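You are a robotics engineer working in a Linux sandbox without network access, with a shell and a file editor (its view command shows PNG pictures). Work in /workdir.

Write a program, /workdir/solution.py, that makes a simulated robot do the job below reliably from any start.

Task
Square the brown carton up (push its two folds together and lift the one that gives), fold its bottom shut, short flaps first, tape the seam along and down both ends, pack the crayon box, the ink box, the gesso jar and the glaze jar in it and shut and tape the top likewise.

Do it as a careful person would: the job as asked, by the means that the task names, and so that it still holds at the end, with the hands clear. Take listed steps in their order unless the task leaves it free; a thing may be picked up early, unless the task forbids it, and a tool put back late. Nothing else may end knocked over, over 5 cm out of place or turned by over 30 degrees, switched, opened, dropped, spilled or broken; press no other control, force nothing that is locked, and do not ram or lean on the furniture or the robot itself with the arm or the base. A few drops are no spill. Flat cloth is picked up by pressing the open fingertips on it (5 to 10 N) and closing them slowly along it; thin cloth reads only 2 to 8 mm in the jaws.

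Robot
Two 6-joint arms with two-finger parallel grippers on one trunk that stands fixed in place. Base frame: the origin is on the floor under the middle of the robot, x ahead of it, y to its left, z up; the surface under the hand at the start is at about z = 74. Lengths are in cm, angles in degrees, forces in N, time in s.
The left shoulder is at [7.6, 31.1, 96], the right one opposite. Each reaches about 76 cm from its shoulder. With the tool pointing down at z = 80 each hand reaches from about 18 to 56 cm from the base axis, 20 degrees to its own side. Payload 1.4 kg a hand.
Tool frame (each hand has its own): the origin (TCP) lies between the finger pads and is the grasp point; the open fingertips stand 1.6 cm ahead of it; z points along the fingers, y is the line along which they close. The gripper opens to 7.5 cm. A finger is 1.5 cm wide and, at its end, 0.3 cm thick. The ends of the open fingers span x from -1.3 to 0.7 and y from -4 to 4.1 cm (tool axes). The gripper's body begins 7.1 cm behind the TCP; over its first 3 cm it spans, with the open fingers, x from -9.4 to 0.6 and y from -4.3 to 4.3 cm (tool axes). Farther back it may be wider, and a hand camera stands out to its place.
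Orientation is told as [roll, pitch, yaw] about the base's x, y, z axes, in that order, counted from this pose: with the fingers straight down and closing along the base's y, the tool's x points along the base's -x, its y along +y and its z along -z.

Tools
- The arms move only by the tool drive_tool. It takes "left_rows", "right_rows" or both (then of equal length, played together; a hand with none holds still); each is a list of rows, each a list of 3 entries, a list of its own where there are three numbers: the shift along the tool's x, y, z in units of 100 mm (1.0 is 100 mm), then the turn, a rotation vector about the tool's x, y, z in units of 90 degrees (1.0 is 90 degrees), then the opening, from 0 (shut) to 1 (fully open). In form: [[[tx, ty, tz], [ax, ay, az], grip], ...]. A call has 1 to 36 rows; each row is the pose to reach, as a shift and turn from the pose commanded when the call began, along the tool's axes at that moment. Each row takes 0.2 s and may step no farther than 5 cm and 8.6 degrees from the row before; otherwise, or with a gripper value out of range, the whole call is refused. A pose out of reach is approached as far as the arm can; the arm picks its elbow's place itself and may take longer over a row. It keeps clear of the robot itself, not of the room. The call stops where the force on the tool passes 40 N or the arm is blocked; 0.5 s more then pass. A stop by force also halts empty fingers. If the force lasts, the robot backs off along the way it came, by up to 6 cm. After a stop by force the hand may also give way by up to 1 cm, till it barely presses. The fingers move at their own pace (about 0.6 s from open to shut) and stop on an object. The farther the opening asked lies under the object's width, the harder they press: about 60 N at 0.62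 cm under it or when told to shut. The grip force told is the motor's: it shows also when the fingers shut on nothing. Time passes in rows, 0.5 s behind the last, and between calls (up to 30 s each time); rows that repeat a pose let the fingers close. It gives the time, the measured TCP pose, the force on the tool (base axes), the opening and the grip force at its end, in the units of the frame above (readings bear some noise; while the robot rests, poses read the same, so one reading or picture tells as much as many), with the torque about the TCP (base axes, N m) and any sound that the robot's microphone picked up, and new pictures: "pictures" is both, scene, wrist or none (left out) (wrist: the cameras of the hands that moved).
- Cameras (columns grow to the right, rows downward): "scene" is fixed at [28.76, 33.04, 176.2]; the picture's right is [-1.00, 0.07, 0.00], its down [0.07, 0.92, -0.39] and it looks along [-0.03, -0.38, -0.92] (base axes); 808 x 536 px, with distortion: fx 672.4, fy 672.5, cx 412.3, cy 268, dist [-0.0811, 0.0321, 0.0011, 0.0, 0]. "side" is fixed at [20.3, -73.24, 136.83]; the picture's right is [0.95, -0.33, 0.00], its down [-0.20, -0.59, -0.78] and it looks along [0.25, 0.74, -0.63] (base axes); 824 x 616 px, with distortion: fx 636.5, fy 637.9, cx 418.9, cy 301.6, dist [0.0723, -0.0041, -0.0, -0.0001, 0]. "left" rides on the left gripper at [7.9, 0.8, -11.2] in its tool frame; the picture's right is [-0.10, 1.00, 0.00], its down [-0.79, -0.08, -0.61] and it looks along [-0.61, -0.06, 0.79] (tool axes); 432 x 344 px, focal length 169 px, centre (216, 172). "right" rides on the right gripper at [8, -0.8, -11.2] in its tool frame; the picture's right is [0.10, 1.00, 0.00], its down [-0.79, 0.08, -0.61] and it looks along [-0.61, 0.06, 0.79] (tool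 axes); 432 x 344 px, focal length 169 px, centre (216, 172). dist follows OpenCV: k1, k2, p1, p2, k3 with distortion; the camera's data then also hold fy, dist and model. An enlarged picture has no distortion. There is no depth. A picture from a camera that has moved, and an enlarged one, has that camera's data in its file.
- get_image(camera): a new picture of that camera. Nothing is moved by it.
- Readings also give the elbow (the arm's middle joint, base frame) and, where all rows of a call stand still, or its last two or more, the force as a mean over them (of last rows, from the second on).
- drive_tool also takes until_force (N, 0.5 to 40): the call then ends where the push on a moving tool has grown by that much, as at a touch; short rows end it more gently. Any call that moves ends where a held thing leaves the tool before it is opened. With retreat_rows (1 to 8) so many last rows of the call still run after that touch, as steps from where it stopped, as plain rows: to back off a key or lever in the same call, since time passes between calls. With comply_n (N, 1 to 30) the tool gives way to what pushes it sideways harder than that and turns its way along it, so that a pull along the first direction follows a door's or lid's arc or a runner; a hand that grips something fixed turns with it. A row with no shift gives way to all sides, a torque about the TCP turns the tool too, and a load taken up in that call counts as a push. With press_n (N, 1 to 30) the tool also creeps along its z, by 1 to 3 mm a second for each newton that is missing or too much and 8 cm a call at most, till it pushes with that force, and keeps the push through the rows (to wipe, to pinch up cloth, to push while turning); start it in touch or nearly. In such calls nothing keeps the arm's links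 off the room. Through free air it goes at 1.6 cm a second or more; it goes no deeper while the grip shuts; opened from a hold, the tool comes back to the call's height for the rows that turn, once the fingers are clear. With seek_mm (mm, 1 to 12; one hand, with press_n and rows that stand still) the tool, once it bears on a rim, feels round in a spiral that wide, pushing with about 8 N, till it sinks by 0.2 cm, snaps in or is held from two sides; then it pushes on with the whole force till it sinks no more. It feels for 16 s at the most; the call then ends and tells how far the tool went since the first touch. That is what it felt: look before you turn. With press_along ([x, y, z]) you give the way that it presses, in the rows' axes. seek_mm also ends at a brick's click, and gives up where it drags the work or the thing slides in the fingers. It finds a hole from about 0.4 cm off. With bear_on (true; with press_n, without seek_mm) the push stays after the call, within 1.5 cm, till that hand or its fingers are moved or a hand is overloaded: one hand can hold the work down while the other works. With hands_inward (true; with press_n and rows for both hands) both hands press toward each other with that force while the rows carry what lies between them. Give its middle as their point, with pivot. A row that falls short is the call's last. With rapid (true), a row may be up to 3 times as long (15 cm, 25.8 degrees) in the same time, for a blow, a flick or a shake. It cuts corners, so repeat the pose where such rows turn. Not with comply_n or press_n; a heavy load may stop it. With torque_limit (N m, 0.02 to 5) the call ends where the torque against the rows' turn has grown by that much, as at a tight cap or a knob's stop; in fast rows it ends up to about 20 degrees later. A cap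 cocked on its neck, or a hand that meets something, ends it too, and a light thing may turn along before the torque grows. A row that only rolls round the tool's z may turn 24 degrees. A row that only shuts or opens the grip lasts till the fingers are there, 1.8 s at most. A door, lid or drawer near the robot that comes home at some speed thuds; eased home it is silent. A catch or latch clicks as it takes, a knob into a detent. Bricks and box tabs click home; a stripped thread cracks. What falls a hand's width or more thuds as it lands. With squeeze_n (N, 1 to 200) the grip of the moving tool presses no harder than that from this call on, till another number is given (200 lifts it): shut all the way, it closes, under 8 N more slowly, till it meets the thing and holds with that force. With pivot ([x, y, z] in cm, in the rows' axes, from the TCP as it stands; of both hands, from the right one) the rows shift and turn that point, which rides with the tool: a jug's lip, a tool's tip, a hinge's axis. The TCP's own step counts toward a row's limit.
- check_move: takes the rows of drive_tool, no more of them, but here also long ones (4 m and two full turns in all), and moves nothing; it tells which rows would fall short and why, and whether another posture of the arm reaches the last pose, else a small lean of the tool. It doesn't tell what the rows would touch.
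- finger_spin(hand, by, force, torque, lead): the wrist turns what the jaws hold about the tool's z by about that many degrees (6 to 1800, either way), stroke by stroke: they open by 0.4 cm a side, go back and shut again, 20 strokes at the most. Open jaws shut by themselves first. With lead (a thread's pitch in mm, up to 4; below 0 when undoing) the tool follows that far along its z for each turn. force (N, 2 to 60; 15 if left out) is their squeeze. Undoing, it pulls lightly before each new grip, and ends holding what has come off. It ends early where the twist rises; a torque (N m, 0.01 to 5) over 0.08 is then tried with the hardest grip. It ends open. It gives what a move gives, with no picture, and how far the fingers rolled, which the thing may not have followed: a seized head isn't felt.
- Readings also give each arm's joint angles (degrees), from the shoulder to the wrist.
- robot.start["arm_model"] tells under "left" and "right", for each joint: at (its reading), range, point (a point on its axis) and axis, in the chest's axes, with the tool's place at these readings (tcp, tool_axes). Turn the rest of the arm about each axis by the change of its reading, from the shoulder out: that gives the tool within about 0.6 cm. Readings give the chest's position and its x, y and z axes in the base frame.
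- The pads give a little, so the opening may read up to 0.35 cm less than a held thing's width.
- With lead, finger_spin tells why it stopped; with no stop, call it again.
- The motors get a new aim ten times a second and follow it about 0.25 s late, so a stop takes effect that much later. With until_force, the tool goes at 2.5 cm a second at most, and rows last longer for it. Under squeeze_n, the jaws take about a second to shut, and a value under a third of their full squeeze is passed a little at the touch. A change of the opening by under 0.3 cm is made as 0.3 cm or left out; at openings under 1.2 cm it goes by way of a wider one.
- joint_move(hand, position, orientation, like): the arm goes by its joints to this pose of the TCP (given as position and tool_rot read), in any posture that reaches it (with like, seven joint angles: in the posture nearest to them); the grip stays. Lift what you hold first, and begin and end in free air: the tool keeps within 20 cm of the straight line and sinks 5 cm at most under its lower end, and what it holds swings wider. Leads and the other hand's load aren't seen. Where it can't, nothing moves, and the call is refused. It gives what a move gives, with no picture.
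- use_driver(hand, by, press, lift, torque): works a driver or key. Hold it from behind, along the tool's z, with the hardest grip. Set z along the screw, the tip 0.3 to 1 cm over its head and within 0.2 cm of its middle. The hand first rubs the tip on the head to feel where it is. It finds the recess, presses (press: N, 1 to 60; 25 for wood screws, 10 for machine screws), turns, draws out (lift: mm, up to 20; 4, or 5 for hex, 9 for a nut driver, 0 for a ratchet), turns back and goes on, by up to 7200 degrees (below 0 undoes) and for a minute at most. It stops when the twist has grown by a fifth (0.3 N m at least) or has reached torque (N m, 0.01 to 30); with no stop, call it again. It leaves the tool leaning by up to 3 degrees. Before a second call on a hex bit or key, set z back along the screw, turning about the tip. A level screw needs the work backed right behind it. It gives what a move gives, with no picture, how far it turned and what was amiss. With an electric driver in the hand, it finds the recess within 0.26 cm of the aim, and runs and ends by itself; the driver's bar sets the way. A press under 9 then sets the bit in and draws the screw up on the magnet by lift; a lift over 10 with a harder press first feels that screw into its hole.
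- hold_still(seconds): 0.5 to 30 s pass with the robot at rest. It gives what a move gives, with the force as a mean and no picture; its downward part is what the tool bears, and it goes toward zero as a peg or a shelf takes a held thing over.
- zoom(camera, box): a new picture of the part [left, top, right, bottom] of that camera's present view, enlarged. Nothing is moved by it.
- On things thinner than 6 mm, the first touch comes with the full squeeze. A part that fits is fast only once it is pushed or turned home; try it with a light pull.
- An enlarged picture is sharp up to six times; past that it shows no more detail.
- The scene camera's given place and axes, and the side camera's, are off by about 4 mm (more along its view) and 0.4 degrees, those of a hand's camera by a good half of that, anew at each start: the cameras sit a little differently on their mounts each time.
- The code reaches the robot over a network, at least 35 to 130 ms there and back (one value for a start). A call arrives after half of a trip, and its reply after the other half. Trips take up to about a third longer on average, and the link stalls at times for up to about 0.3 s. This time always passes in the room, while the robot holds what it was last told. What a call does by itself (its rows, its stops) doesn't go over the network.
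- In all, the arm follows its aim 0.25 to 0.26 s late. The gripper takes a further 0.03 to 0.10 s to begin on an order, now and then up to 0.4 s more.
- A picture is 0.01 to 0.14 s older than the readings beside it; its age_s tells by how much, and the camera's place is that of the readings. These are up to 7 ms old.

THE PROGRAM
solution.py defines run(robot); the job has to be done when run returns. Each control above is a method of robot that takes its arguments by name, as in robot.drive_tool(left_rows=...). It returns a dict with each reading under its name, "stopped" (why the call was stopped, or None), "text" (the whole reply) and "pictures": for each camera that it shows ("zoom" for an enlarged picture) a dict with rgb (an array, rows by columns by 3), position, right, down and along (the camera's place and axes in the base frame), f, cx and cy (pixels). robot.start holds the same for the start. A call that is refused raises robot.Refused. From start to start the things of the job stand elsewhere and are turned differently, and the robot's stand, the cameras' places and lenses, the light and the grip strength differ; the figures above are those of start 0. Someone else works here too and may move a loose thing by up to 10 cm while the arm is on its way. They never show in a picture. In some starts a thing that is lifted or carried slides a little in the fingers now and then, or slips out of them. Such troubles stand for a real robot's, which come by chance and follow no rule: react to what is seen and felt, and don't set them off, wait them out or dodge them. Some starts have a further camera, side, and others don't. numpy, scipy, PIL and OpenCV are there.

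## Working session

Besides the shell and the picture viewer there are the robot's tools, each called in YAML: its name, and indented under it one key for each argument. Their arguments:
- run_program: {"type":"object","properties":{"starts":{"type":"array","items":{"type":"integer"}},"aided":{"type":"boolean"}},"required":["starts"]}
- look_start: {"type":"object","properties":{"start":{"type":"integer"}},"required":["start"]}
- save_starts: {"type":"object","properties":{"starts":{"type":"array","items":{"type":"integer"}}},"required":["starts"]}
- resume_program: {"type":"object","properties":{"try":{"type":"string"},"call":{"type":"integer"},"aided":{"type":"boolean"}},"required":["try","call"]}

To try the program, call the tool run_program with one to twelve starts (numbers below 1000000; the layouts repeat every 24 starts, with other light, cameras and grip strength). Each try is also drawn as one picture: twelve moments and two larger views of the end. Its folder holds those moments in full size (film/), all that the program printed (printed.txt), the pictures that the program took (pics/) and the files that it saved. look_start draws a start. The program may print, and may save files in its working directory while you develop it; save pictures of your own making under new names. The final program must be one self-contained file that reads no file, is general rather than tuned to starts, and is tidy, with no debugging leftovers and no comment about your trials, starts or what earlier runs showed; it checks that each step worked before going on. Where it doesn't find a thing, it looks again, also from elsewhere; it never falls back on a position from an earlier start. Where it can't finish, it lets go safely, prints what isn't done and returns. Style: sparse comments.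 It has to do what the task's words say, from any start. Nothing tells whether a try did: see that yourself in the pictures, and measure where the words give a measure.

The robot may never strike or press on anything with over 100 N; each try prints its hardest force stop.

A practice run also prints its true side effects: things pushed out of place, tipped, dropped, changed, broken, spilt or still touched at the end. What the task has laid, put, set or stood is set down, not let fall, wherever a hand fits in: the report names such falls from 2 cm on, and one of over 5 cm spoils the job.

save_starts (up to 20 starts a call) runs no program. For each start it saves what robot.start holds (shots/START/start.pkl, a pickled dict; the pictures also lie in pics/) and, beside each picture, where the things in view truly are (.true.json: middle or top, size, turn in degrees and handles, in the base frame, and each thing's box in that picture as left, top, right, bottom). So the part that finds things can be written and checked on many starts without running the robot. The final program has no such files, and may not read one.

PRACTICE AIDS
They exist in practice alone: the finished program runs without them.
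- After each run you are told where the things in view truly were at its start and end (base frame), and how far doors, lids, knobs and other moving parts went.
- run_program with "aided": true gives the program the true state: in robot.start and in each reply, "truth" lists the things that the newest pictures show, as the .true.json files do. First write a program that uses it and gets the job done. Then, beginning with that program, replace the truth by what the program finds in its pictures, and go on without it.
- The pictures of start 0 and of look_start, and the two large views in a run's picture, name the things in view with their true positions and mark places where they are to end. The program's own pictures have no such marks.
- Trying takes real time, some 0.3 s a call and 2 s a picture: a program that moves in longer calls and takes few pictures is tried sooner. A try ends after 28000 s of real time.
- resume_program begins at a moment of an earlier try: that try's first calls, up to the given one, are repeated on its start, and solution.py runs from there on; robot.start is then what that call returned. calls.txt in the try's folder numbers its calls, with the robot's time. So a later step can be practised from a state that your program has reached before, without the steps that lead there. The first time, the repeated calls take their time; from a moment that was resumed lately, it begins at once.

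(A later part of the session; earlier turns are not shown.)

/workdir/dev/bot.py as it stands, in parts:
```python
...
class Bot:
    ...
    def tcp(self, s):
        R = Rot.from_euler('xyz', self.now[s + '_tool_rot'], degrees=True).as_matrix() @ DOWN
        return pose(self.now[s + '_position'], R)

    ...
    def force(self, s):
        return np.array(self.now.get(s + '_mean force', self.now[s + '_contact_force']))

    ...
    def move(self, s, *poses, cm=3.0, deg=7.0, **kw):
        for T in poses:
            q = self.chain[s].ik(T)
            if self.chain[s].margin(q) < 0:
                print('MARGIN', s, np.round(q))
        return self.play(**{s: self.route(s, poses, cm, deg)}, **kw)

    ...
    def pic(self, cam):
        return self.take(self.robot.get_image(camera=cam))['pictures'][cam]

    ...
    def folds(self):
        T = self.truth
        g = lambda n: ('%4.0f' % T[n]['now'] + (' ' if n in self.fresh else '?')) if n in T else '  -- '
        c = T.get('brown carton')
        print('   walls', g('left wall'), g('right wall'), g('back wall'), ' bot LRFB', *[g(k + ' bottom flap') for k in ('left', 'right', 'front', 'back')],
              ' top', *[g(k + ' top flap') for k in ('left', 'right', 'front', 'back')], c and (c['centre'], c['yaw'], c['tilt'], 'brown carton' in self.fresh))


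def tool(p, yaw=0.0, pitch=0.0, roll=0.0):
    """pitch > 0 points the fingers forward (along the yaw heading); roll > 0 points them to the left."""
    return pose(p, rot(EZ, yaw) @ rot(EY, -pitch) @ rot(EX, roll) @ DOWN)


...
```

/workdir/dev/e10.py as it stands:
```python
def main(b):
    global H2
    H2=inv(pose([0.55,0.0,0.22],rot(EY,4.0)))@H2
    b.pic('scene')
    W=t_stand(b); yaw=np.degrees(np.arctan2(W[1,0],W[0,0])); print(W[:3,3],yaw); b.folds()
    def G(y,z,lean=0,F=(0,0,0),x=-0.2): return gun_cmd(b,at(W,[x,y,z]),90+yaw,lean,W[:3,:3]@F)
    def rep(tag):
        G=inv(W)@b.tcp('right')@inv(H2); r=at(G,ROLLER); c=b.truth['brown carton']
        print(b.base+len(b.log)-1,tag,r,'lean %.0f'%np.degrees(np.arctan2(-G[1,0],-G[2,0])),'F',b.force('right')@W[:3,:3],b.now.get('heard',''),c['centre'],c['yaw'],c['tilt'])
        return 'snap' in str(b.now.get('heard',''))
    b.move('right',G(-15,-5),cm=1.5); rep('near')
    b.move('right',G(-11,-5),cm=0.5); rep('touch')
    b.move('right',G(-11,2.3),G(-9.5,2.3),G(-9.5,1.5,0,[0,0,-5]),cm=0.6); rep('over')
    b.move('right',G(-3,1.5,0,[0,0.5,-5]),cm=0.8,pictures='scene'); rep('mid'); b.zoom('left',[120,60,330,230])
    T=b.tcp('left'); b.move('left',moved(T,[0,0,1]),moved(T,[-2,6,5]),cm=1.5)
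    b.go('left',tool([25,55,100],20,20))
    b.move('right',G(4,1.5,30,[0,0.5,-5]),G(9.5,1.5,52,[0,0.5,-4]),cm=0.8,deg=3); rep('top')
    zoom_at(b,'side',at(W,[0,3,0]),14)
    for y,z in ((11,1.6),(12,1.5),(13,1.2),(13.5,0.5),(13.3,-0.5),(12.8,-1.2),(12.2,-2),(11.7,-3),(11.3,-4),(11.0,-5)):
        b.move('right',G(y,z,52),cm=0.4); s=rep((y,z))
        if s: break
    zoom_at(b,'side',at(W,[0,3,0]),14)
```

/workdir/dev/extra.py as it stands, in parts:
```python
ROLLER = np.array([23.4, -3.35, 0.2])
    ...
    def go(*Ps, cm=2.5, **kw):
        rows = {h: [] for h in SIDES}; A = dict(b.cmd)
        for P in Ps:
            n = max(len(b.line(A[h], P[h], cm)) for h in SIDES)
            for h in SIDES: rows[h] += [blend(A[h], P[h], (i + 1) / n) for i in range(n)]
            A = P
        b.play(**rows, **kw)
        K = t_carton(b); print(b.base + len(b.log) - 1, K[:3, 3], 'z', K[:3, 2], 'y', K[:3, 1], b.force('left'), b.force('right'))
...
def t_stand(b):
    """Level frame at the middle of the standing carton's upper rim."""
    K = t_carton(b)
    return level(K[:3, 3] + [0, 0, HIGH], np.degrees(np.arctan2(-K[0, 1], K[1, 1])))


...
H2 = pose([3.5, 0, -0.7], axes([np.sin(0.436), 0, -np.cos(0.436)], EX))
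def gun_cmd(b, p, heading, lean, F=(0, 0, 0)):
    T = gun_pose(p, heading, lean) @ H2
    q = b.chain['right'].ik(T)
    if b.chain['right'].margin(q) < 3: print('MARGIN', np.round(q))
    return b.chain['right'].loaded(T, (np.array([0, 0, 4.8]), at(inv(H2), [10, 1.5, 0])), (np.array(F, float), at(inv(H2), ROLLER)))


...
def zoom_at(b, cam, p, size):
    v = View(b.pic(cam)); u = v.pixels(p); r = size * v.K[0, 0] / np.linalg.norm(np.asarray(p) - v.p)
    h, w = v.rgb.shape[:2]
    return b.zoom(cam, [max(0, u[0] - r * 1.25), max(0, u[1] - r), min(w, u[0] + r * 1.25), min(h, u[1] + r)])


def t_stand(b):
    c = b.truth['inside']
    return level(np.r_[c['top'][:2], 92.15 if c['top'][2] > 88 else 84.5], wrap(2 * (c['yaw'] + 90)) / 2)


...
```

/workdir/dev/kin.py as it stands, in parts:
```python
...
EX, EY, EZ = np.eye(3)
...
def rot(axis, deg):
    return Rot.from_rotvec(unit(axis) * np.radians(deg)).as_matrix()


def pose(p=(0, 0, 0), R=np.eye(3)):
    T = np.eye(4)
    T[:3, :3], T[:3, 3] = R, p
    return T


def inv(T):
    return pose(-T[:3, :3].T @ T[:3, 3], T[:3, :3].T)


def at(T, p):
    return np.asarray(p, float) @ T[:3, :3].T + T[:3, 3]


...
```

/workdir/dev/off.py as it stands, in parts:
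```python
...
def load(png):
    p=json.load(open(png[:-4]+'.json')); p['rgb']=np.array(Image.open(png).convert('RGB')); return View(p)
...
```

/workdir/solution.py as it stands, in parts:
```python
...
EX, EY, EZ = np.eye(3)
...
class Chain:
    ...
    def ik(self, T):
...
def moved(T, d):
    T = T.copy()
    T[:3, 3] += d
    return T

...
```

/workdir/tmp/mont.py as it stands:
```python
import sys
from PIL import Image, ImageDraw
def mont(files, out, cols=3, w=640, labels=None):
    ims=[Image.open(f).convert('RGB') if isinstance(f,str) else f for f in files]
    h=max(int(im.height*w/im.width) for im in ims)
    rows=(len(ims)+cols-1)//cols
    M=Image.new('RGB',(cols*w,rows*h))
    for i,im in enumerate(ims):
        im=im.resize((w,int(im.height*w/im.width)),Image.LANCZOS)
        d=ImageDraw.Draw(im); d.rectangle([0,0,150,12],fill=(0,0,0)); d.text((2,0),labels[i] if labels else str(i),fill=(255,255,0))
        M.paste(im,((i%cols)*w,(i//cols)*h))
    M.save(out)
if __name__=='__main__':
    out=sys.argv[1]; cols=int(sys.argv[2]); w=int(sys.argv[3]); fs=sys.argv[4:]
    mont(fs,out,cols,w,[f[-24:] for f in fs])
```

View /workdir/tmp/m.png

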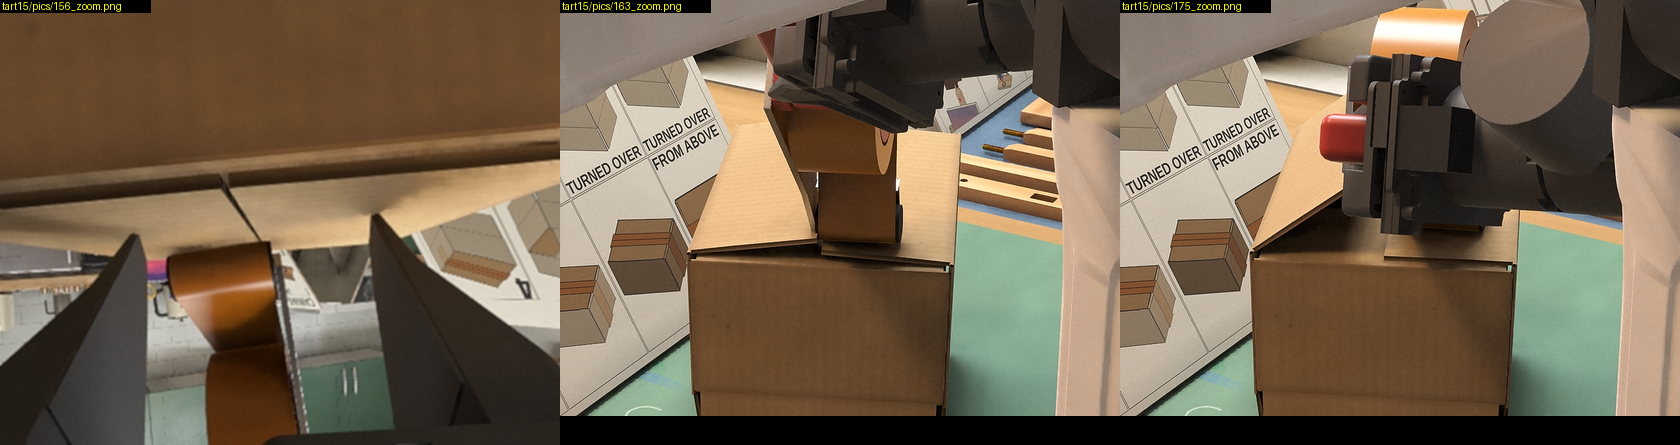

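```bash
cd /workdir; python3 tmp/mont.py tmp/m.png 3 520 runs/035_start15/pics/154_zoom.png runs/029_start15/pics/{155,161,165}_zoom.png runs/030_start15/pics/171_zoom.png runs/034_start15/pics/189_zoom.png
```

```text
(no output)
```

View /workdir/tmp/m.png

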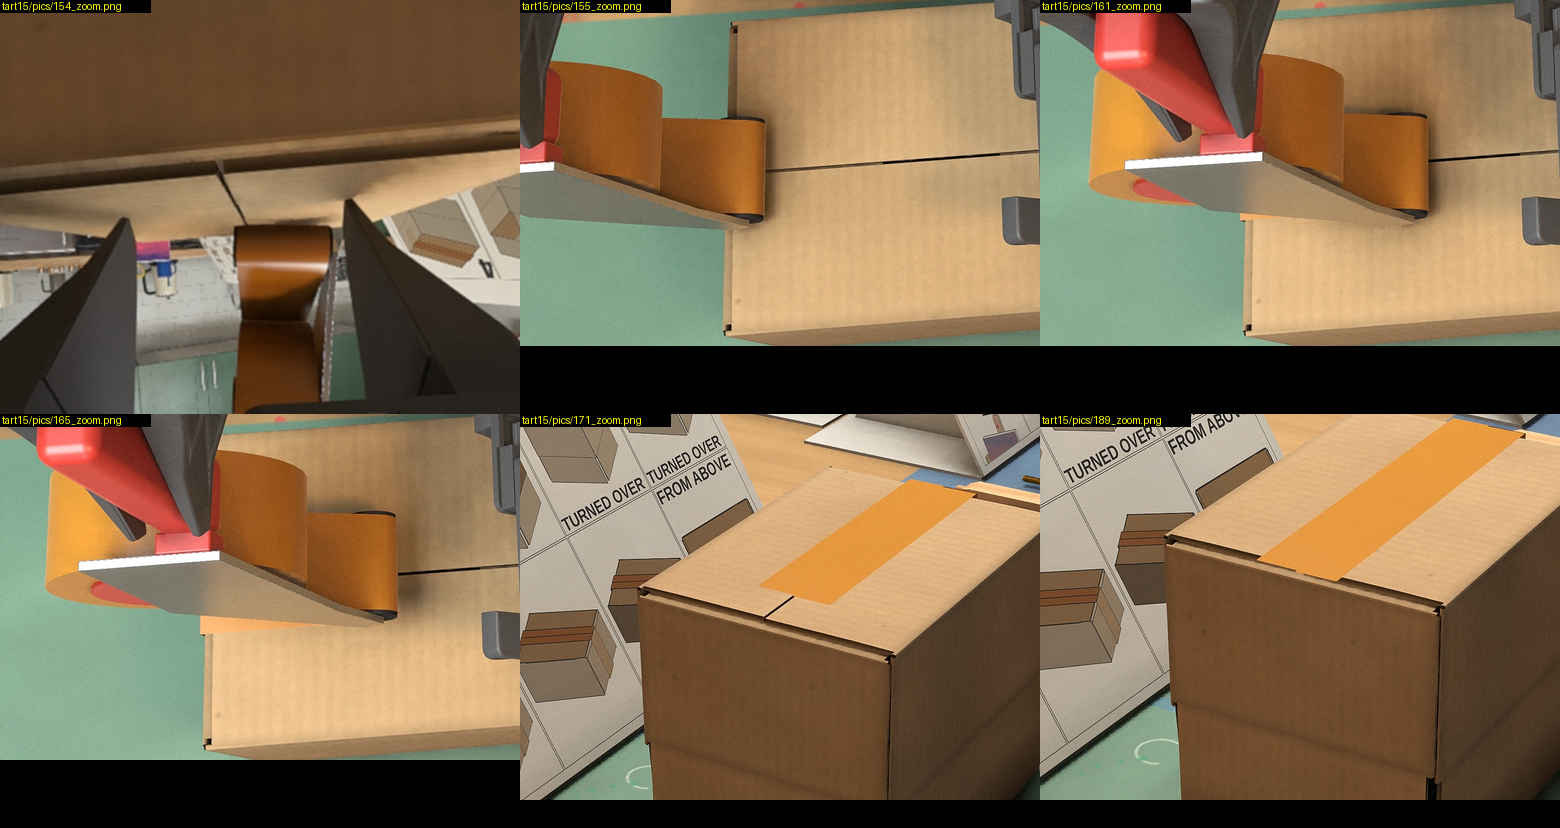

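```bash
cd /workdir; python3 - <<'E'
s=open('dev/e10.py').read()
s=s.replace("""    H2=inv(pose([0.55,0.0,0.22],rot(EY,4.0)))@H2
    b.pic('scene')
""","""    b.pic('scene')
    def regauge():
        global H2
        G=b.tcp('right')@inv(H2); g=b.truth['red tape gun']; c=at(inv(G),g['centre']); h=at(inv(G),g['handles'][0]); d=c-h
        p=np.degrees(np.arctan2(d[2],d[0])); print('gauge',h,p)
        if abs(p)>1.5: H2=inv(pose([h[0],0,h[2]],rot(EY,-p)))@H2
    regauge()
""").replace("rep('near')","rep('near'); regauge()").replace("x=-0.2","x=-0.3")
open('dev/e10.py','w').write(s)
E
python3 dev/mk.py dev/e10.py runs/035_start15 113
```

```text
(no output)
```

resume_program:
  try: "035_start15"
  call: 113
  aided: true

```text
start 15: the program ran to its end; ended at 314 s after 24 calls; force stops 0; side effects: kit gun is still touched; picture: runs/038_start15/film.png
truly, at the start (base frame, cm): brown carton middle [44.0, -3.5, 74.2], turned -90.0 degrees; crayon box middle [43.5, 17.5, 75.2], turned -87.0 degrees; brown carton inside top [39.5, -3.5, 82.3], turned -90.0 degrees; ink box middle [55.8, 24.6, 75.8], turned -10.0 degrees; gesso jar middle [31.4, 11.0, 76.0], turned -83.0 degrees; glaze jar middle [34.5, 22.0, 76.0], turned -90.0 degrees; brown carton left bottom flap middle [35.3, -0.5, 74.8], turned to 0.0 degrees (shut 90.0, open 0.0); brown carton front bottom flap middle [34.9, -3.5, 74.2], turned to 0.0 degrees (shut 90.0, open 0.0); brown carton back bottom flap middle [34.9, -19.5, 75.1], turned to 0.0 degrees (shut 90.0, open 0.0); brown carton left wall middle [44.0, -0.5, 74.8], turned to 2.0 degrees (shut 90.0, open 0.0); brown carton back wall middle [44.0, -19.5, 75.1], turned to 178.0 degrees (shut 90.0, open 0.0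); brown carton left top flap middle [52.7, -0.5, 74.8], turned to 0.0 degrees (shut 90.0, open 0.0); brown carton front top flap middle [53.1, -3.5, 74.2], turned to 0.0 degrees (shut 90.0, open 0.0); brown carton back top flap middle [53.1, -19.5, 75.1], turned to 0.0 degrees (shut 90.0, open 0.0); leaflet middle [69.1, -11.5, 87.3], turned -90.0 degrees
truly, at the end (base frame, cm): brown carton middle [36.4, -16.6, 87.1], turned -65.0 degrees; crayon box middle [43.5, 17.5, 75.2], turned -87.0 degrees; brown carton inside top [43.8, -13.2, 91.6], turned -65.0 degrees; ink box middle [55.8, 24.6, 75.8], turned -10.0 degrees; gesso jar middle [31.4, 11.0, 76.0], turned -83.0 degrees; glaze jar middle [34.5, 22.0, 76.0], turned -90.0 degrees; red tape gun middle [35.2, 5.5, 99.3], turned -65.0 degrees; brown carton left wall middle [39.2, -3.1, 87.1], turned to 89.9 degrees (shut 90.0, open 0.0); brown carton left bottom flap middle [40.8, -6.8, 91.8], turned to 89.9 degrees (shut 90.0, open 0.0); brown carton left top flap middle [39.2, -3.1, 78.4], turned to -0.0 degrees (shut 90.0, open 0.0); brown carton back bottom flap middle [47.6, -11.5, 92.2], turned to 90.1 degrees (shut 90.0, open 0.0); brown carton front bottom flap middle [40.1, -14.9, 92.2], turned to 90.2 degrees (shut 90.0, open 0.0); brown carton back wall middle [51.2, -9.8, 87.1], turned to 90.1 degrees (shut 90.0, open 0.0); brown carton right bottom flap middle [46.8, -19.7, 91.8], turned to 89.9 degrees (shut 90.0, open 0.0); brown carton back top flap middle [51.0, -10.0, 78.0], turned to 4.1 degrees (shut 90.0, open 0.0); brown carton front top flap middle [36.3, -16.6, 78.0], turned to -0.2 degrees (shut 90.0, open 0.0)
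truly, parts that move: brown carton left bottom flap turns from 90 (shut) to 0 (open) degrees: 0 at the start, 0 to 90 on the way, 89.9 at the end; brown carton front bottom flap turns from 90 (shut) to 0 (open) degrees: 0 at the start, 0 to 90.3 on the way, 90.2 at the end; brown carton back bottom flap turns from 90 (shut) to 0 (open) degrees: 0 at the start, 0 to 90.3 on the way, 90.1 at the end; brown carton left wall turns from 90 (shut) to 0 (open) degrees: 2 at the start, 2 to 89.9 on the way, 89.9 at the end; brown carton back wall turns from 90 (shut) to 0 (open) degrees: 178 at the start, 90.1 to 178 on the way, 90.1 at the end; brown carton left top flap turns from 90 (shut) to 0 (open) degrees: 0 at the start, 0 to 0 on the way, -0 at the end; brown carton front top flap turns from 90 (shut) to 0 (open) degrees: 0 at the start, -0.4 to 0 on the way, -0.2 at the end; brown carton back top flap turns from 90 (shut) to 0 (open) degrees: 0 at the start, 0 to 4.3 on the way, 4.1 at the end
gauge [0.17 0.24 0.26] -0.6588244090303024
[ 43.1  -12.    92.15] 24.0
   walls   90    90    90   bot LRFB   90    90    90    90   top   -0    --    --     4  ([35.7, -15.4, 87.1], -66.0, 90, True)
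115 near [ -0.01 -15.17  -4.85] lean 0 F [ 1.47 -0.87 -3.9 ]  [35.7, -15.4, 87.1] -66.0 90
gauge [ 0.31 -0.01  0.2 ] 0.4334038663073379
116 touch [  0.23 -12.87  -4.8 ] lean 3 F [ 1.63 -2.48 -2.8 ]  [35.7, -15.4, 87.1] -66.0 90
117 over [-0.32 -9.54  1.55] lean 0 F [-1.58  0.38  1.5 ] rip [35.8, -15.4, 87.1] -66.0 90
118 mid [ 0.07 -3.17  1.63] lean 0 F [ 1.56 -0.91  1.3 ] rip [35.8, -15.4, 87.1] -66.0 90
123 top [-0.32  9.22  1.81] lean 52 F [-1.28 -2.39 -0.4 ]  [35.7, -15.4, 87.1] -66.0 90
126 (11, 1.6) [-0.36 10.64  2.01] lean 53 F [-0.28 -0.64 -3.  ]  [35.7, -15.4, 87.1] -66.0 90
127 (12, 1.5) [-0.18 12.17  1.51] lean 52 F [-1.25 -2.07 -4.6 ]  [35.7, -15.4, 87.1] -66.0 90
128 (13, 1.2) [-0.23 13.21  1.29] lean 51 F [-1.27 -2.61 -4.5 ]  [35.7, -15.4, 87.1] -66.0 90
129 (13.5, 0.5) [-0.27 13.6   0.5 ] lean 52 F [ 0.16 -1.6  -3.9 ]  [35.7, -15.4, 87.1] -66.0 90
130 (13.3, -0.5) [-0.26 13.44 -0.64] lean 52 F [ 1.36  2.57 -4.3 ]  [35.7, -15.4, 87.1] -66.0 90
131 (12.8, -1.2) [-0.31 12.9  -1.26] lean 52 F [ 0.99  1.97 -3.  ]  [35.7, -15.4, 87.1] -66.0 90
132 (12.2, -2) [-0.12 12.49 -2.03] lean 52 F [ 0.57  2.26 -3.1 ]  [35.8, -15.4, 87.1] -66.0 90
133 (11.7, -3) [-0.07 12.08 -3.12] lean 51 F [-0.92  1.62 -2.7 ]  [36.0, -15.8, 87.1] -65.0 90
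134 (11.3, -4) [-0.06 11.61 -4.08] lean 51 F [ 0.91  2.77 -4.3 ]  [36.2, -16.3, 87.1] -65.0 90
135 (11.0, -5) [-0.16 11.24 -5.01] lean 52 F [ 0.2   1.44 -4.8 ]  [36.4, -16.6, 87.1] -65.0 90
```

```bash
cd /workdir; python3 tmp/mont.py tmp/m.png 3 520 runs/038_start15/pics/*zoom.png
```

```text
(no output)
```

View /workdir/tmp/m.png

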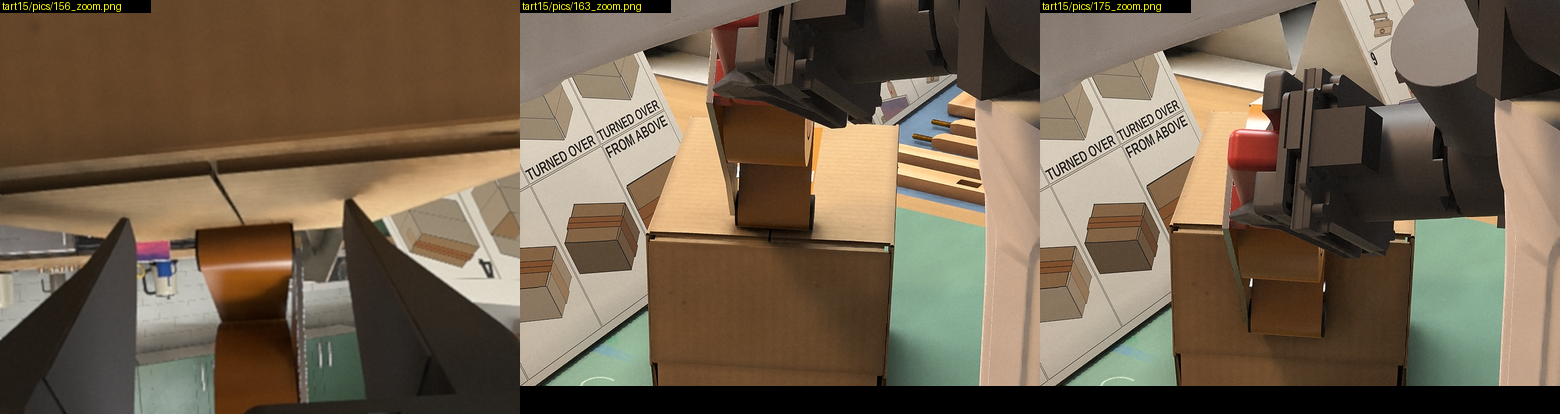

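```bash
cd /workdir; python3 - <<'E'
import pickle
L=pickle.load(open('runs/038_start15/log.pkl','rb'))
print([(i+113,e.get('heard')) for i,e in enumerate(L) if e.get('heard')])
E
cat > dev/e11.py <<'E'
def main(b):
    b.pic('scene')
    W=t_stand(b); yaw=np.degrees(np.arctan2(W[1,0],W[0,0])); print(W[:3,3],yaw); b.folds()
    def G(y,z,lean=0,F=(0,0,0),x=-0.3): return gun_cmd(b,at(W,[x,y,z]),90+yaw,lean,W[:3,:3]@F)
    def rep(tag):
        G=inv(W)@b.tcp('right')@inv(H2); r=at(G,ROLLER); c=b.truth['brown carton']
        print(b.base+len(b.log)-1,tag,r,'lean %.0f'%np.degrees(np.arctan2(-G[1,0],-G[2,0])),'F',b.force('right')@W[:3,:3],b.now.get('heard',''),c['centre'],c['yaw'],c['tilt'])
        return 'snap' in str(b.now.get('heard',''))
    rep('start')
    b.go('left',tool([52,12,86],-100,50,0)); b.pic('left')
    for y,z,l in ((13.2,-5.3,50),(14,-5.6,45),(14.6,-6,40),(15.2,-6.3,35),(15.8,-6.5,30),(16.4,-6.5,25),(17,-6.5,20),(17.6,-6.5,15),(18.2,-6.5,10)):
        b.move('right',G(y,z,l),cm=0.4,deg=2); s=rep((y,z,l))
        if l==45: zoom_at(b,'left',at(W,[0,11,-2]),7)
        if s: break
    zoom_at(b,'left',at(W,[0,11,-2]),7)
    b.move('right',G(y+2,z,l),G(y+2,6,20),G(-10,8,0),G(-25,8,0),cm=2,deg=5); rep('away')
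    zoom_at(b,'side',at(W,[0,3,0]),14); zoom_at(b,'scene',at(W,[0,0,0]),14)
    b.move('right',G(-25,-8,0),cm=2,deg=5,pictures='wrist')
E
sed -i "s/b.go('left',tool(\[52,12,86\],-100,50,0)); b.pic('left')/print(b.chain['left'].ik(tool([52,22,84],-70,70,0))); b.go('left',tool([45,40,92],-40,50,0)); b.go('left',tool([52,22,84],-70,70,0)); b.pic('left')/" dev/e11.py
python3 dev/mk.py dev/e11.py runs/038_start15 135
```

```text
[(117, 'rip'), (118, 'rip'), (122, 'rip, rip, rip, rip, rip, rip')]
```

resume_program:
  try: "038_start15"
  call: 135
  aided: false

```text
start 15: the program crashed; ended at 314 s after 1 calls; force stops 0; side effects: kit gun is still touched; picture: runs/039_start15/film.png
truly, at the start (base frame, cm): brown carton middle [44.0, -3.5, 74.2], turned -90.0 degrees; crayon box middle [43.5, 17.5, 75.2], turned -87.0 degrees; brown carton inside top [39.5, -3.5, 82.3], turned -90.0 degrees; ink box middle [55.8, 24.6, 75.8], turned -10.0 degrees; gesso jar middle [31.4, 11.0, 76.0], turned -83.0 degrees; glaze jar middle [34.5, 22.0, 76.0], turned -90.0 degrees; brown carton left bottom flap middle [35.3, -0.5, 74.8], turned to 0.0 degrees (shut 90.0, open 0.0); brown carton front bottom flap middle [34.9, -3.5, 74.2], turned to 0.0 degrees (shut 90.0, open 0.0); brown carton back bottom flap middle [34.9, -19.5, 75.1], turned to 0.0 degrees (shut 90.0, open 0.0); brown carton left wall middle [44.0, -0.5, 74.8], turned to 2.0 degrees (shut 90.0, open 0.0); brown carton back wall middle [44.0, -19.5, 75.1], turned to 178.0 degrees (shut 90.0, open 0.0); brown carton left top flap middle [52.7, -0.5, 74.8], turned to 0.0 degrees (shut 90.0, open 0.0); brown carton front top flap middle [53.1, -3.5, 74.2], turned to 0.0 degrees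 (shut 90.0, open 0.0); brown carton back top flap middle [53.1, -19.5, 75.1], turned to 0.0 degrees (shut 90.0, open 0.0); leaflet middle [69.1, -11.5, 87.3], turned -90.0 degrees
truly, at the end (base frame, cm): brown carton middle [36.4, -16.6, 87.1], turned -65.0 degrees; crayon box middle [43.5, 17.5, 75.2], turned -87.0 degrees; brown carton inside top [43.8, -13.2, 91.6], turned -65.0 degrees; ink box middle [55.8, 24.6, 75.8], turned -10.0 degrees; gesso jar middle [31.4, 11.0, 76.0], turned -83.0 degrees; glaze jar middle [34.5, 22.0, 76.0], turned -90.0 degrees; red tape gun middle [35.2, 5.5, 99.3], turned -65.0 degrees; brown carton left wall middle [39.2, -3.1, 87.1], turned to 89.9 degrees (shut 90.0, open 0.0); brown carton left bottom flap middle [40.8, -6.8, 91.8], turned to 89.9 degrees (shut 90.0, open 0.0); brown carton left top flap middle [39.2, -3.1, 78.4], turned to -0.0 degrees (shut 90.0, open 0.0); brown carton back bottom flap middle [47.6, -11.5, 92.2], turned to 90.1 degrees (shut 90.0, open 0.0); brown carton front bottom flap middle [40.1, -14.9, 92.2], turned to 90.2 degrees (shut 90.0, open 0.0); brown carton back wall middle [51.2, -9.8, 87.1], turned to 90.1 degrees (shut 90.0, open 0.0); brown carton right bottom flap middle [46.8, -19.7, 91.8], turned to 89.9 degrees (shut 90.0, open 0.0); brown carton back top flap middle [51.0, -10.0, 78.0], turned to 4.1 degrees (shut 90.0, open 0.0); brown carton front top flap middle [36.3, -16.6, 78.0], turned to -0.2 degrees (shut 90.0, open 0.0)
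truly, parts that move: brown carton left bottom flap turns from 90 (shut) to 0 (open) degrees: 0 at the start, 0 to 90 on the way, 89.9 at the end; brown carton front bottom flap turns from 90 (shut) to 0 (open) degrees: 0 at the start, 0 to 90.3 on the way, 90.2 at the end; brown carton back bottom flap turns from 90 (shut) to 0 (open) degrees: 0 at the start, 0 to 90.3 on the way, 90.1 at the end; brown carton left wall turns from 90 (shut) to 0 (open) degrees: 2 at the start, 2 to 89.9 on the way, 89.9 at the end; brown carton back wall turns from 90 (shut) to 0 (open) degrees: 178 at the start, 90.1 to 178 on the way, 90.1 at the end; brown carton left top flap turns from 90 (shut) to 0 (open) degrees: 0 at the start, 0 to 0 on the way, -0 at the end; brown carton front top flap turns from 90 (shut) to 0 (open) degrees: 0 at the start, -0.4 to 0 on the way, -0.2 at the end; brown carton back top flap turns from 90 (shut) to 0 (open) degrees: 0 at the start, 0 to 4.3 on the way, 4.1 at the end
Traceback (most recent call last):
  File "solution.py", line 467, in run
    main(b)
    ~~~~^^^
  File "solution.py", line 437, in main
    W=t_stand(b); yaw=np.degrees(np.arctan2(W[1,0],W[0,0])); print(W[:3,3],yaw); b.folds()
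  File "solution.py", line 426, in t_stand
    c = b.truth['inside']
        ^^^^^^^
AttributeError: 'Bot' object has no attribute 'truth'
```

resume_program:
  try: "038_start15"
  call: 135
  aided: true

```text
start 15: the program ran to its end; ended at 334 s after 19 calls; force stops 0; side effects: kit gun is still touched; picture: runs/040_start15/film.png
truly, at the start (base frame, cm): brown carton middle [44.0, -3.5, 74.2], turned -90.0 degrees; crayon box middle [43.5, 17.5, 75.2], turned -87.0 degrees; brown carton inside top [39.5, -3.5, 82.3], turned -90.0 degrees; ink box middle [55.8, 24.6, 75.8], turned -10.0 degrees; gesso jar middle [31.4, 11.0, 76.0], turned -83.0 degrees; glaze jar middle [34.5, 22.0, 76.0], turned -90.0 degrees; brown carton left bottom flap middle [35.3, -0.5, 74.8], turned to 0.0 degrees (shut 90.0, open 0.0); brown carton front bottom flap middle [34.9, -3.5, 74.2], turned to 0.0 degrees (shut 90.0, open 0.0); brown carton back bottom flap middle [34.9, -19.5, 75.1], turned to 0.0 degrees (shut 90.0, open 0.0); brown carton left wall middle [44.0, -0.5, 74.8], turned to 2.0 degrees (shut 90.0, open 0.0); brown carton back wall middle [44.0, -19.5, 75.1], turned to 178.0 degrees (shut 90.0, open 0.0); brown carton left top flap middle [52.7, -0.5, 74.8], turned to 0.0 degrees (shut 90.0, open 0.0); brown carton front top flap middle [53.1, -3.5, 74.2], turned to 0.0 degrees (shut 90.0, open 0.0); brown carton back top flap middle [53.1, -19.5, 75.1], turned to 0.0 degrees (shut 90.0, open 0.0); leaflet middle [69.1, -11.5, 87.3], turned -90.0 degrees
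truly, at the end (base frame, cm): brown carton middle [36.4, -16.7, 87.1], turned -65.0 degrees; crayon box middle [43.5, 17.5, 75.2], turned -87.0 degrees; brown carton inside top [43.8, -13.3, 91.6], turned -65.0 degrees; ink box middle [55.8, 24.6, 75.8], turned -10.0 degrees; gesso jar middle [31.4, 11.0, 76.0], turned -83.0 degrees; glaze jar middle [34.5, 22.0, 76.0], turned -90.0 degrees; red tape gun middle [56.3, -40.5, 98.0], turned 99.0 degrees; brown carton right wall middle [48.5, -23.4, 87.1], turned to 89.9 degrees (shut 90.0, open 0.0); brown carton right bottom flap middle [46.8, -19.7, 91.8], turned to 89.9 degrees (shut 90.0, open 0.0); brown carton left wall middle [39.2, -3.1, 87.1], turned to 89.9 degrees (shut 90.0, open 0.0); brown carton left top flap middle [39.2, -3.1, 78.4], turned to -0.0 degrees (shut 90.0, open 0.0); brown carton right top flap middle [48.5, -23.4, 78.4], turned to 0.0 degrees (shut 90.0, open 0.0); brown carton back bottom flap middle [47.6, -11.6, 92.2], turned to 90.1 degrees (shut 90.0, open 0.0); brown carton front bottom flap middle [40.1, -15.0, 92.2], turned to 90.2 degrees (shut 90.0, open 0.0); brown carton left bottom flap middle [40.9, -6.8, 91.8], turned to 89.9 degrees (shut 90.0, open 0.0); brown carton back wall middle [51.3, -9.9, 87.1], turned to 90.1 degrees (shut 90.0, open 0.0)
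truly, parts that move: brown carton left bottom flap turns from 90 (shut) to 0 (open) degrees: 0 at the start, 0 to 89.9 on the way, 89.9 at the end; brown carton front bottom flap turns from 90 (shut) to 0 (open) degrees: 0 at the start, 0 to 90.2 on the way, 90.2 at the end; brown carton back bottom flap turns from 90 (shut) to 0 (open) degrees: 0 at the start, 0 to 90.1 on the way, 90.1 at the end; brown carton left wall turns from 90 (shut) to 0 (open) degrees: 2 at the start, 2 to 89.9 on the way, 89.9 at the end; brown carton back wall turns from 90 (shut) to 0 (open) degrees: 178 at the start, 90.1 to 178 on the way, 90.1 at the end; brown carton left top flap turns from 90 (shut) to 0 (open) degrees: 0 at the start, 0 to 0 on the way, -0 at the end; brown carton front top flap turns from 90 (shut) to 0 (open) degrees: 0 at the start, -0.2 to 0 on the way, -0.2 at the end; brown carton back top flap turns from 90 (shut) to 0 (open) degrees: 0 at the start, 0 to 4.1 on the way, 4.1 at the end
[ 43.8  -13.2   92.15] 25.0
   walls   90    --    90   bot LRFB   90    90    90    90   top   -0    --    -0     4  ([36.4, -16.6, 87.1], -65.0, 90, True)
136 start [-0.09 12.63 -5.  ] lean 52 F [ 0.04  0.09 -3.9 ]  [36.4, -16.6, 87.1] -65.0 90
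[ -7.31  38.82 105.59   4.49  23.54 -56.65]
140 (13.2, -5.3, 50) [-0.23 13.11 -5.23] lean 50 F [-0.23  0.22 -3.8 ]  [36.4, -16.7, 87.1] -65.0 90
141 (14, -5.6, 45) [-0.13 14.14 -5.62] lean 45 F [ 0.46 -0.43 -4.8 ]  [36.4, -16.7, 87.1] -65.0 90
144 (14.6, -6, 40) [-0.1  14.57 -5.92] lean 40 F [ 1.24  1.96 -4.5 ]  [36.4, -16.7, 87.1] -65.0 90
145 (15.2, -6.3, 35) [-0.07 15.16 -6.16] lean 35 F [ 2.06  1.58 -3.5 ]  [36.4, -16.7, 87.1] -65.0 90
146 (15.8, -6.5, 30) [-0.1  15.82 -6.38] lean 30 F [-1.2  -1.87 -5.  ] snap [36.4, -16.7, 87.1] -65.0 90
149 away [  0.16 -25.39   8.24] lean 1 F [-0.94  1.76 -6.1 ]  [36.4, -16.7, 87.1] -65.0 90
```

```bash
cd /workdir; python3 tmp/mont.py tmp/m.png 3 520 runs/040_start15/pics/*zoom.png runs/040_start15/pics/*right.png
```

```text
(no output)
```

View /workdir/tmp/m.png

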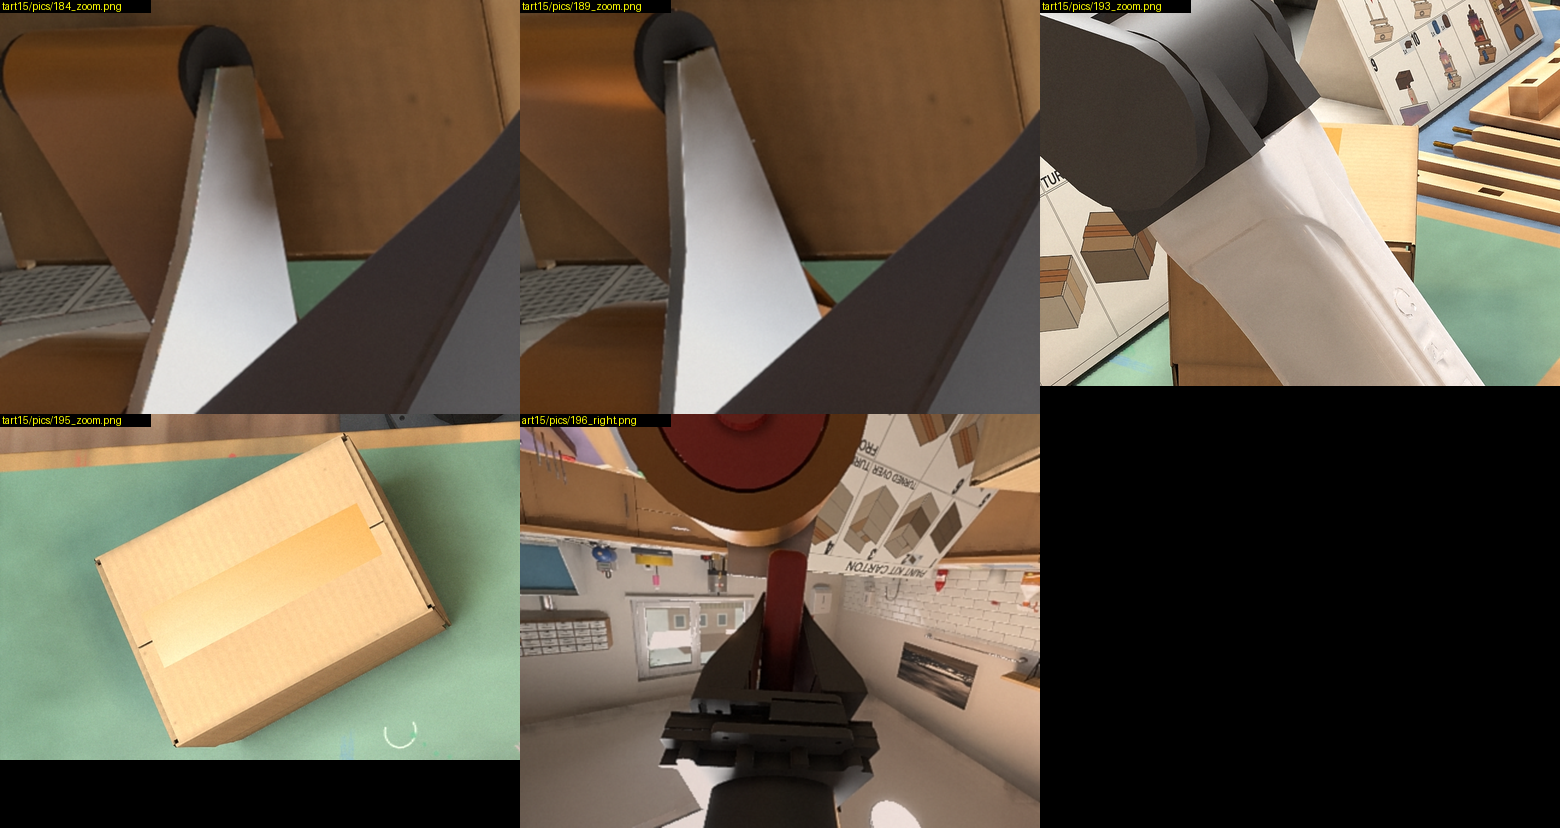

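```bash
cd /workdir; sed -n '/^def main/,/^def run/p' runs/029_start15/solution.py | head -30; sed -n '/^def main/,/^def run/p' runs/028_start15/solution.py | head -30; cat runs/028_start15/printed.txt | head -30;  cat runs/029_start15/printed.txt | head -20; tail -3 runs/040_start15/calls.txt
cat > dev/e12.py <<'E'
def main(b):
    b.pic('scene')
    W=t_stand(b)
    b.move('right',moved(b.cmd['right'],[-4,-4,8]))
    T=pose([46,-42,92],rot(EZ,-75))@H2; print(b.chain['right'].ik(T))
    b.go('right',T); zoom_at(b,'right',at(W,[0,-11,-3]),9)
    b.move('left',moved(b.cmd['left'],[0,4,10])); b.go('left',tool([33,15,90],-65,30)); zoom_at(b,'left',at(W,[0,11,-3]),9)
E
python3 dev/mk.py dev/e12.py runs/040_start15 154
```

```text
def main(b):
    b.pic('scene')
    W=t_stand(b); print(W[:3,3]); yaw=np.degrees(np.arctan2(W[1,0],W[0,0]))
    def G(y,z,lean=0,F=(0,0,0)): return gun_cmd(b,at(W,[0,y,z]),90+yaw,lean,W[:3,:3]@F)
    def rep(tag):
        g=t_gun(b); r=at(inv(W)@b.tcp('right')@inv(H2),ROLLER)
        print(b.base+len(b.log)-1,tag,'roller',r,'F',b.force('right'),b.now['right_torque'],g['foot_top_z'],[k for k in b.fresh if 'tape' in k], b.truth['brown carton']['centre'],[l for l in b.now['text'].split('\n') if 'sound' in l])
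    def zm():
        v=View(b.pic('scene')); u=v.pixels(at(W,[0,-8,0])); b.zoom('scene',[u[0]-90,u[1]-60,u[0]+90,u[1]+60])
    b.move('right',G(-12.55,2.5,0,[0,2,0]),cm=0.4); rep('high')
    b.move('right',G(-10.5,2.5,0),cm=0.4); rep('fwd')
    b.move('right',G(-10,1.5,0,[0,0,-5]),cm=0.4); rep('down'); zm()
    for y in (-8,-6,-4,-2):
        b.move('right',G(y,1.5,0,[0,0,-6]),cm=0.6); rep(y)
    zm(); b.pic('side'); b.folds()
    b.move('right',G(-2,4,0),cm=0.6); rep('lift'); zm()
    print([t for t in b.now['truth'] if 'tape' in t['name']]); print(b.now['text'])


def run(robot):
def main(b):
    b.pic('scene')
    W=t_stand(b); print(W[:3,3]); yaw=np.degrees(np.arctan2(W[1,0],W[0,0]))
    def hold(y,z,F=0,pitch=55):
        T=W@tool([0,0,0],-90,pitch); lead=[0.6,0,1.6]
        return b.chain['left'].pushing(moved(T,at(W,[0,y,z])-at(T,lead)),[0,0,-F],lead)
    b.grip['left']=1
    b.move('left',moved(b.cmd['left'],[0,3,7])); b.go('left',hold(5,8)); b.move('left',hold(5,3,4),hold(5,0.4,14),cm=1); b.show('held',['left']); b.folds()
    def G(y,z,lean=0,F=(0,0,0)): return gun_cmd(b,at(W,[0,y,z]),90+yaw,lean,W[:3,:3]@F)
    def rep(tag):
        g=t_gun(b); r=at(inv(W)@b.tcp('right')@inv(H2),ROLLER)
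        print(b.base+len(b.log)-1,tag,'roller',r,'F',b.force('right'),b.now['right_torque'],'L',b.force('left'),[k for k in b.fresh if 'tape' in k], b.truth['brown carton']['centre'],b.truth['brown carton']['tilt'],[l for l in b.now['text'].split('\n') if 'sound' in l])
    b.move('right',moved(b.cmd['right'],[-3,-3,14]),cm=2)
    b.play(right=b.swing('right',G(-20,0),cm=2,deg=4),pictures='scene'); rep('up'); print(t_gun(b))
    b.move('right',G(-14,-4),cm=1.5); rep('near'); b.pic('side')
    b.move('right',G(-12.55,-4),G(-12.55,-4,0,[0,4,0]),cm=0.4); rep('touch')
    b.move('right',G(-12.55,-2,0,[0,4,0]),cm=0.4); rep('up2')
    b.move('right',G(-12.55,0.3,0,[0,4,0]),cm=0.4,pictures='scene'); rep('edge')
    b.move('right',*[G(-11.35-1.2*np.cos(a),0.3+1.2*np.sin(a),0,[0,4*np.cos(a),-4*np.sin(a)]) for a in np.linspace(0,np.pi/2,6)],cm=0.4); rep('over')
    for y in (-9,-6,-3,0):
        b.move('right',G(y,1.5,0,[0,0,-6]),cm=0.6); rep(y)
    b.pic('scene'); b.pic('side'); b.folds()
    print([t for t in b.now['truth'] if 'tape' in t['name']])


def run(robot):
[41.85 -8.45 92.15]
#105 t=252.4 held | l [41.6 -2.3 93.8] d[ 1.15 -2.07  2.75] 9.1 F[-1.  -0.5 13.6] w7.52
   walls   90    90    90   bot LRFB   90    90    89    90   top   -0     0?   --     3  ([33.6, -8.5, 87.1], -89.0, 90, True)
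108 up roller [  0.29 -19.95   0.25] F [ 1.8 -0.5 -3.3] [0.1, 0.01, -0.04] L [-0.8 -0.2 12.9] ['red tape gun'] [33.6, -8.5, 87.1] 90 []
{'name': 'red tape gun', 'centre': [42.3, -33.4, 106.1], 'size': [30.7, 12.5, 5.8], 'yaw': 75.0, 'tilt': 90, 'foot_top_z': [90.5, 121.6], 'handles': [[42.2, -32.0, 115.5]]}
109 near roller [  0.32 -14.08  -3.77] F [ 0.7 -0.2 -3.4] [0.07, -0.01, 0.02] L [-0.9 -0.1 12.1] ['red tape gun'] [33.6, -8.5, 87.1] 90 []
111 touch roller [  0.37 -12.31  -3.77] F [ 0.9 -3.6 -2.7] [-0.73, 0.05, 0.07] L [-0.8 -0.1 12.3] ['red tape gun'] [33.6, -8.5, 87.1] 90 []
112 up2 roller [  0.28 -12.34  -1.77] F [-0.5 -4.1 -5.3] [-0.7, -0.02, 0.06] L [-0.9  0.5 11.7] ['red tape gun'] [33.6, -8.5, 87.1] 90 []
113 edge roller [  0.46 -12.2    0.55] F [-0.7 -3.3 -3.7] [-0.62, 0.08, 0.09] L [-1.1  0.3 12.4] ['red tape gun'] [33.6, -8.5, 87.1] 90 []
114 over roller [ -0.91 -12.38   0.73] F [-0.2 -1.  -2. ] [-0.05, -0.03, 0.03] L [-0.6 -0.1 12. ] ['red tape gun'] [33.6, -8.5, 87.1] 90 []
115 -9 roller [ -2.6  -12.36  -0.39] F [ 0.  -2.7 -5.3] [-0.27, -0.1, 0.09] L [-0.5  0.1 12.2] ['red tape gun'] [33.6, -8.5, 87.1] 90 []
116 -6 roller [ -3.14 -11.8   -0.69] F [-0.5 -3.9 -5.7] [-0.74, -0.09, 0.07] L [-1.2  0.  12.5] ['red tape gun'] [33.5, -8.0, 87.1] 90 []
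117 -3 roller [-3.54 -9.79 -0.88] F [-0.9 -4.7 -4.7] [-0.72, -0.01, 0.06] L [-1.1 -0.5 12.4] ['red tape gun'] [33.4, -5.7, 87.1] 90 []
118 0 roller [-3.55 -7.11 -0.95] F [-1.8 -5.6 -5. ] [-0.74, 0.05, 0.07] L [-0.7  0.1 11.9] ['red tape gun'] [33.7, -2.9, 87.1] 90 []
   walls   88    88    92   bot LRFB   90    90    90    90   top   -0     0?    0     4? ([33.7, -2.9, 87.1], -94.0, 90, True)
[{'name': 'red tape gun', 'centre': [40.0, -17.9, 105.7], 'size': [30.7, 12.5, 5.8], 'yaw': -114.0, 'tilt': 84, 'foot_top_z': [89.1, 122.2], 'handles': [[40.9, -14.2, 114.4]]}]
[41.8  -8.45 92.15]
115 high roller [  0.51 -10.39   3.1 ] F [ 0.1  0.4 -4. ] [0.09, -0.03, 0.01] [92.8, 124.5] ['red tape gun'] [33.6, -8.4, 87.1] []
116 fwd roller [  0.47 -10.36   2.86] F [ 1.1 -0.5 -3.5] [0.1, -0.08, 0.01] [93.2, 124.2] ['red tape gun'] [33.6, -8.4, 87.1] []
117 down roller [  0.09 -10.2    1.58] F [-0.9 -0.7  3. ] [0.21, 0.2, 0.02] [92.3, 123.1] ['red tape gun'] [33.7, -8.4, 87.1] []
120 -8 roller [ 0.29 -8.72  1.57] F [ 0.2 -1.5  1.7] [0.14, 0.11, 0.02] [92.3, 123.2] ['red tape gun'] [33.7, -8.4, 87.1] []
121 -6 roller [ 0.46 -6.6   1.59] F [-0.3 -0.7  0.1] [0.13, 0.04, 0.04] [92.3, 123.2] ['red tape gun'] [33.7, -8.4, 87.1] []
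122 -4 roller [ 0.42 -4.67  1.59] F [ 0.6 -1.4  1.7] [0.15, 0.1, -0.02] [92.3, 123.2] ['red tape gun'] [33.7, -8.4, 87.1] []
123 -2 roller [ 0.31 -2.69  1.61] F [-0.4 -2.3  1.5] [0.15, 0.03, 0.02] [92.3, 123.2] ['red tape gun'] [33.7, -8.4, 87.1] []
   walls   90    90    90   bot LRFB   90    90    90    90   top   -0    --    --     4  ([33.7, -8.4, 87.1], -89.0, 90, True)
127 lift roller [ 0.26 -1.77  4.16] F [-0.9 -0.9 -5.1] [0.09, 0.01, 0.01] [94.6, 125.5] ['red tape gun'] [33.7, -8.4, 87.1] []
[{'name': 'red tape gun', 'centre': [42.0, -15.3, 110.0], 'size': [30.7, 12.5, 5.8], 'yaw': 35.0, 'tilt': 91, 'foot_top_z': [94.6, 125.5], 'handles': [[41.8, -13.6, 119.4]]}]
time: 285.1
left_position: [41.76, -2.25, 93.75]
left_tool_rot: [0.4, -54.5, -89.5]
left_contact_force: [-0.1, -0.5, 12.8]
left_torque: [-0.13, -0.09, 0.01]
left_grip_width: 7.52
left_grasp_force: 0.1
left_joint angles: [30.9, 24.3, 0.0, 95.9, 23.4, 46.3, -43.4]
left_elbow: [17.01, 23.41, 120.09]
152 332.2 s get_image
153 332.2 s zoom
154 334.4 s drive_tool
```

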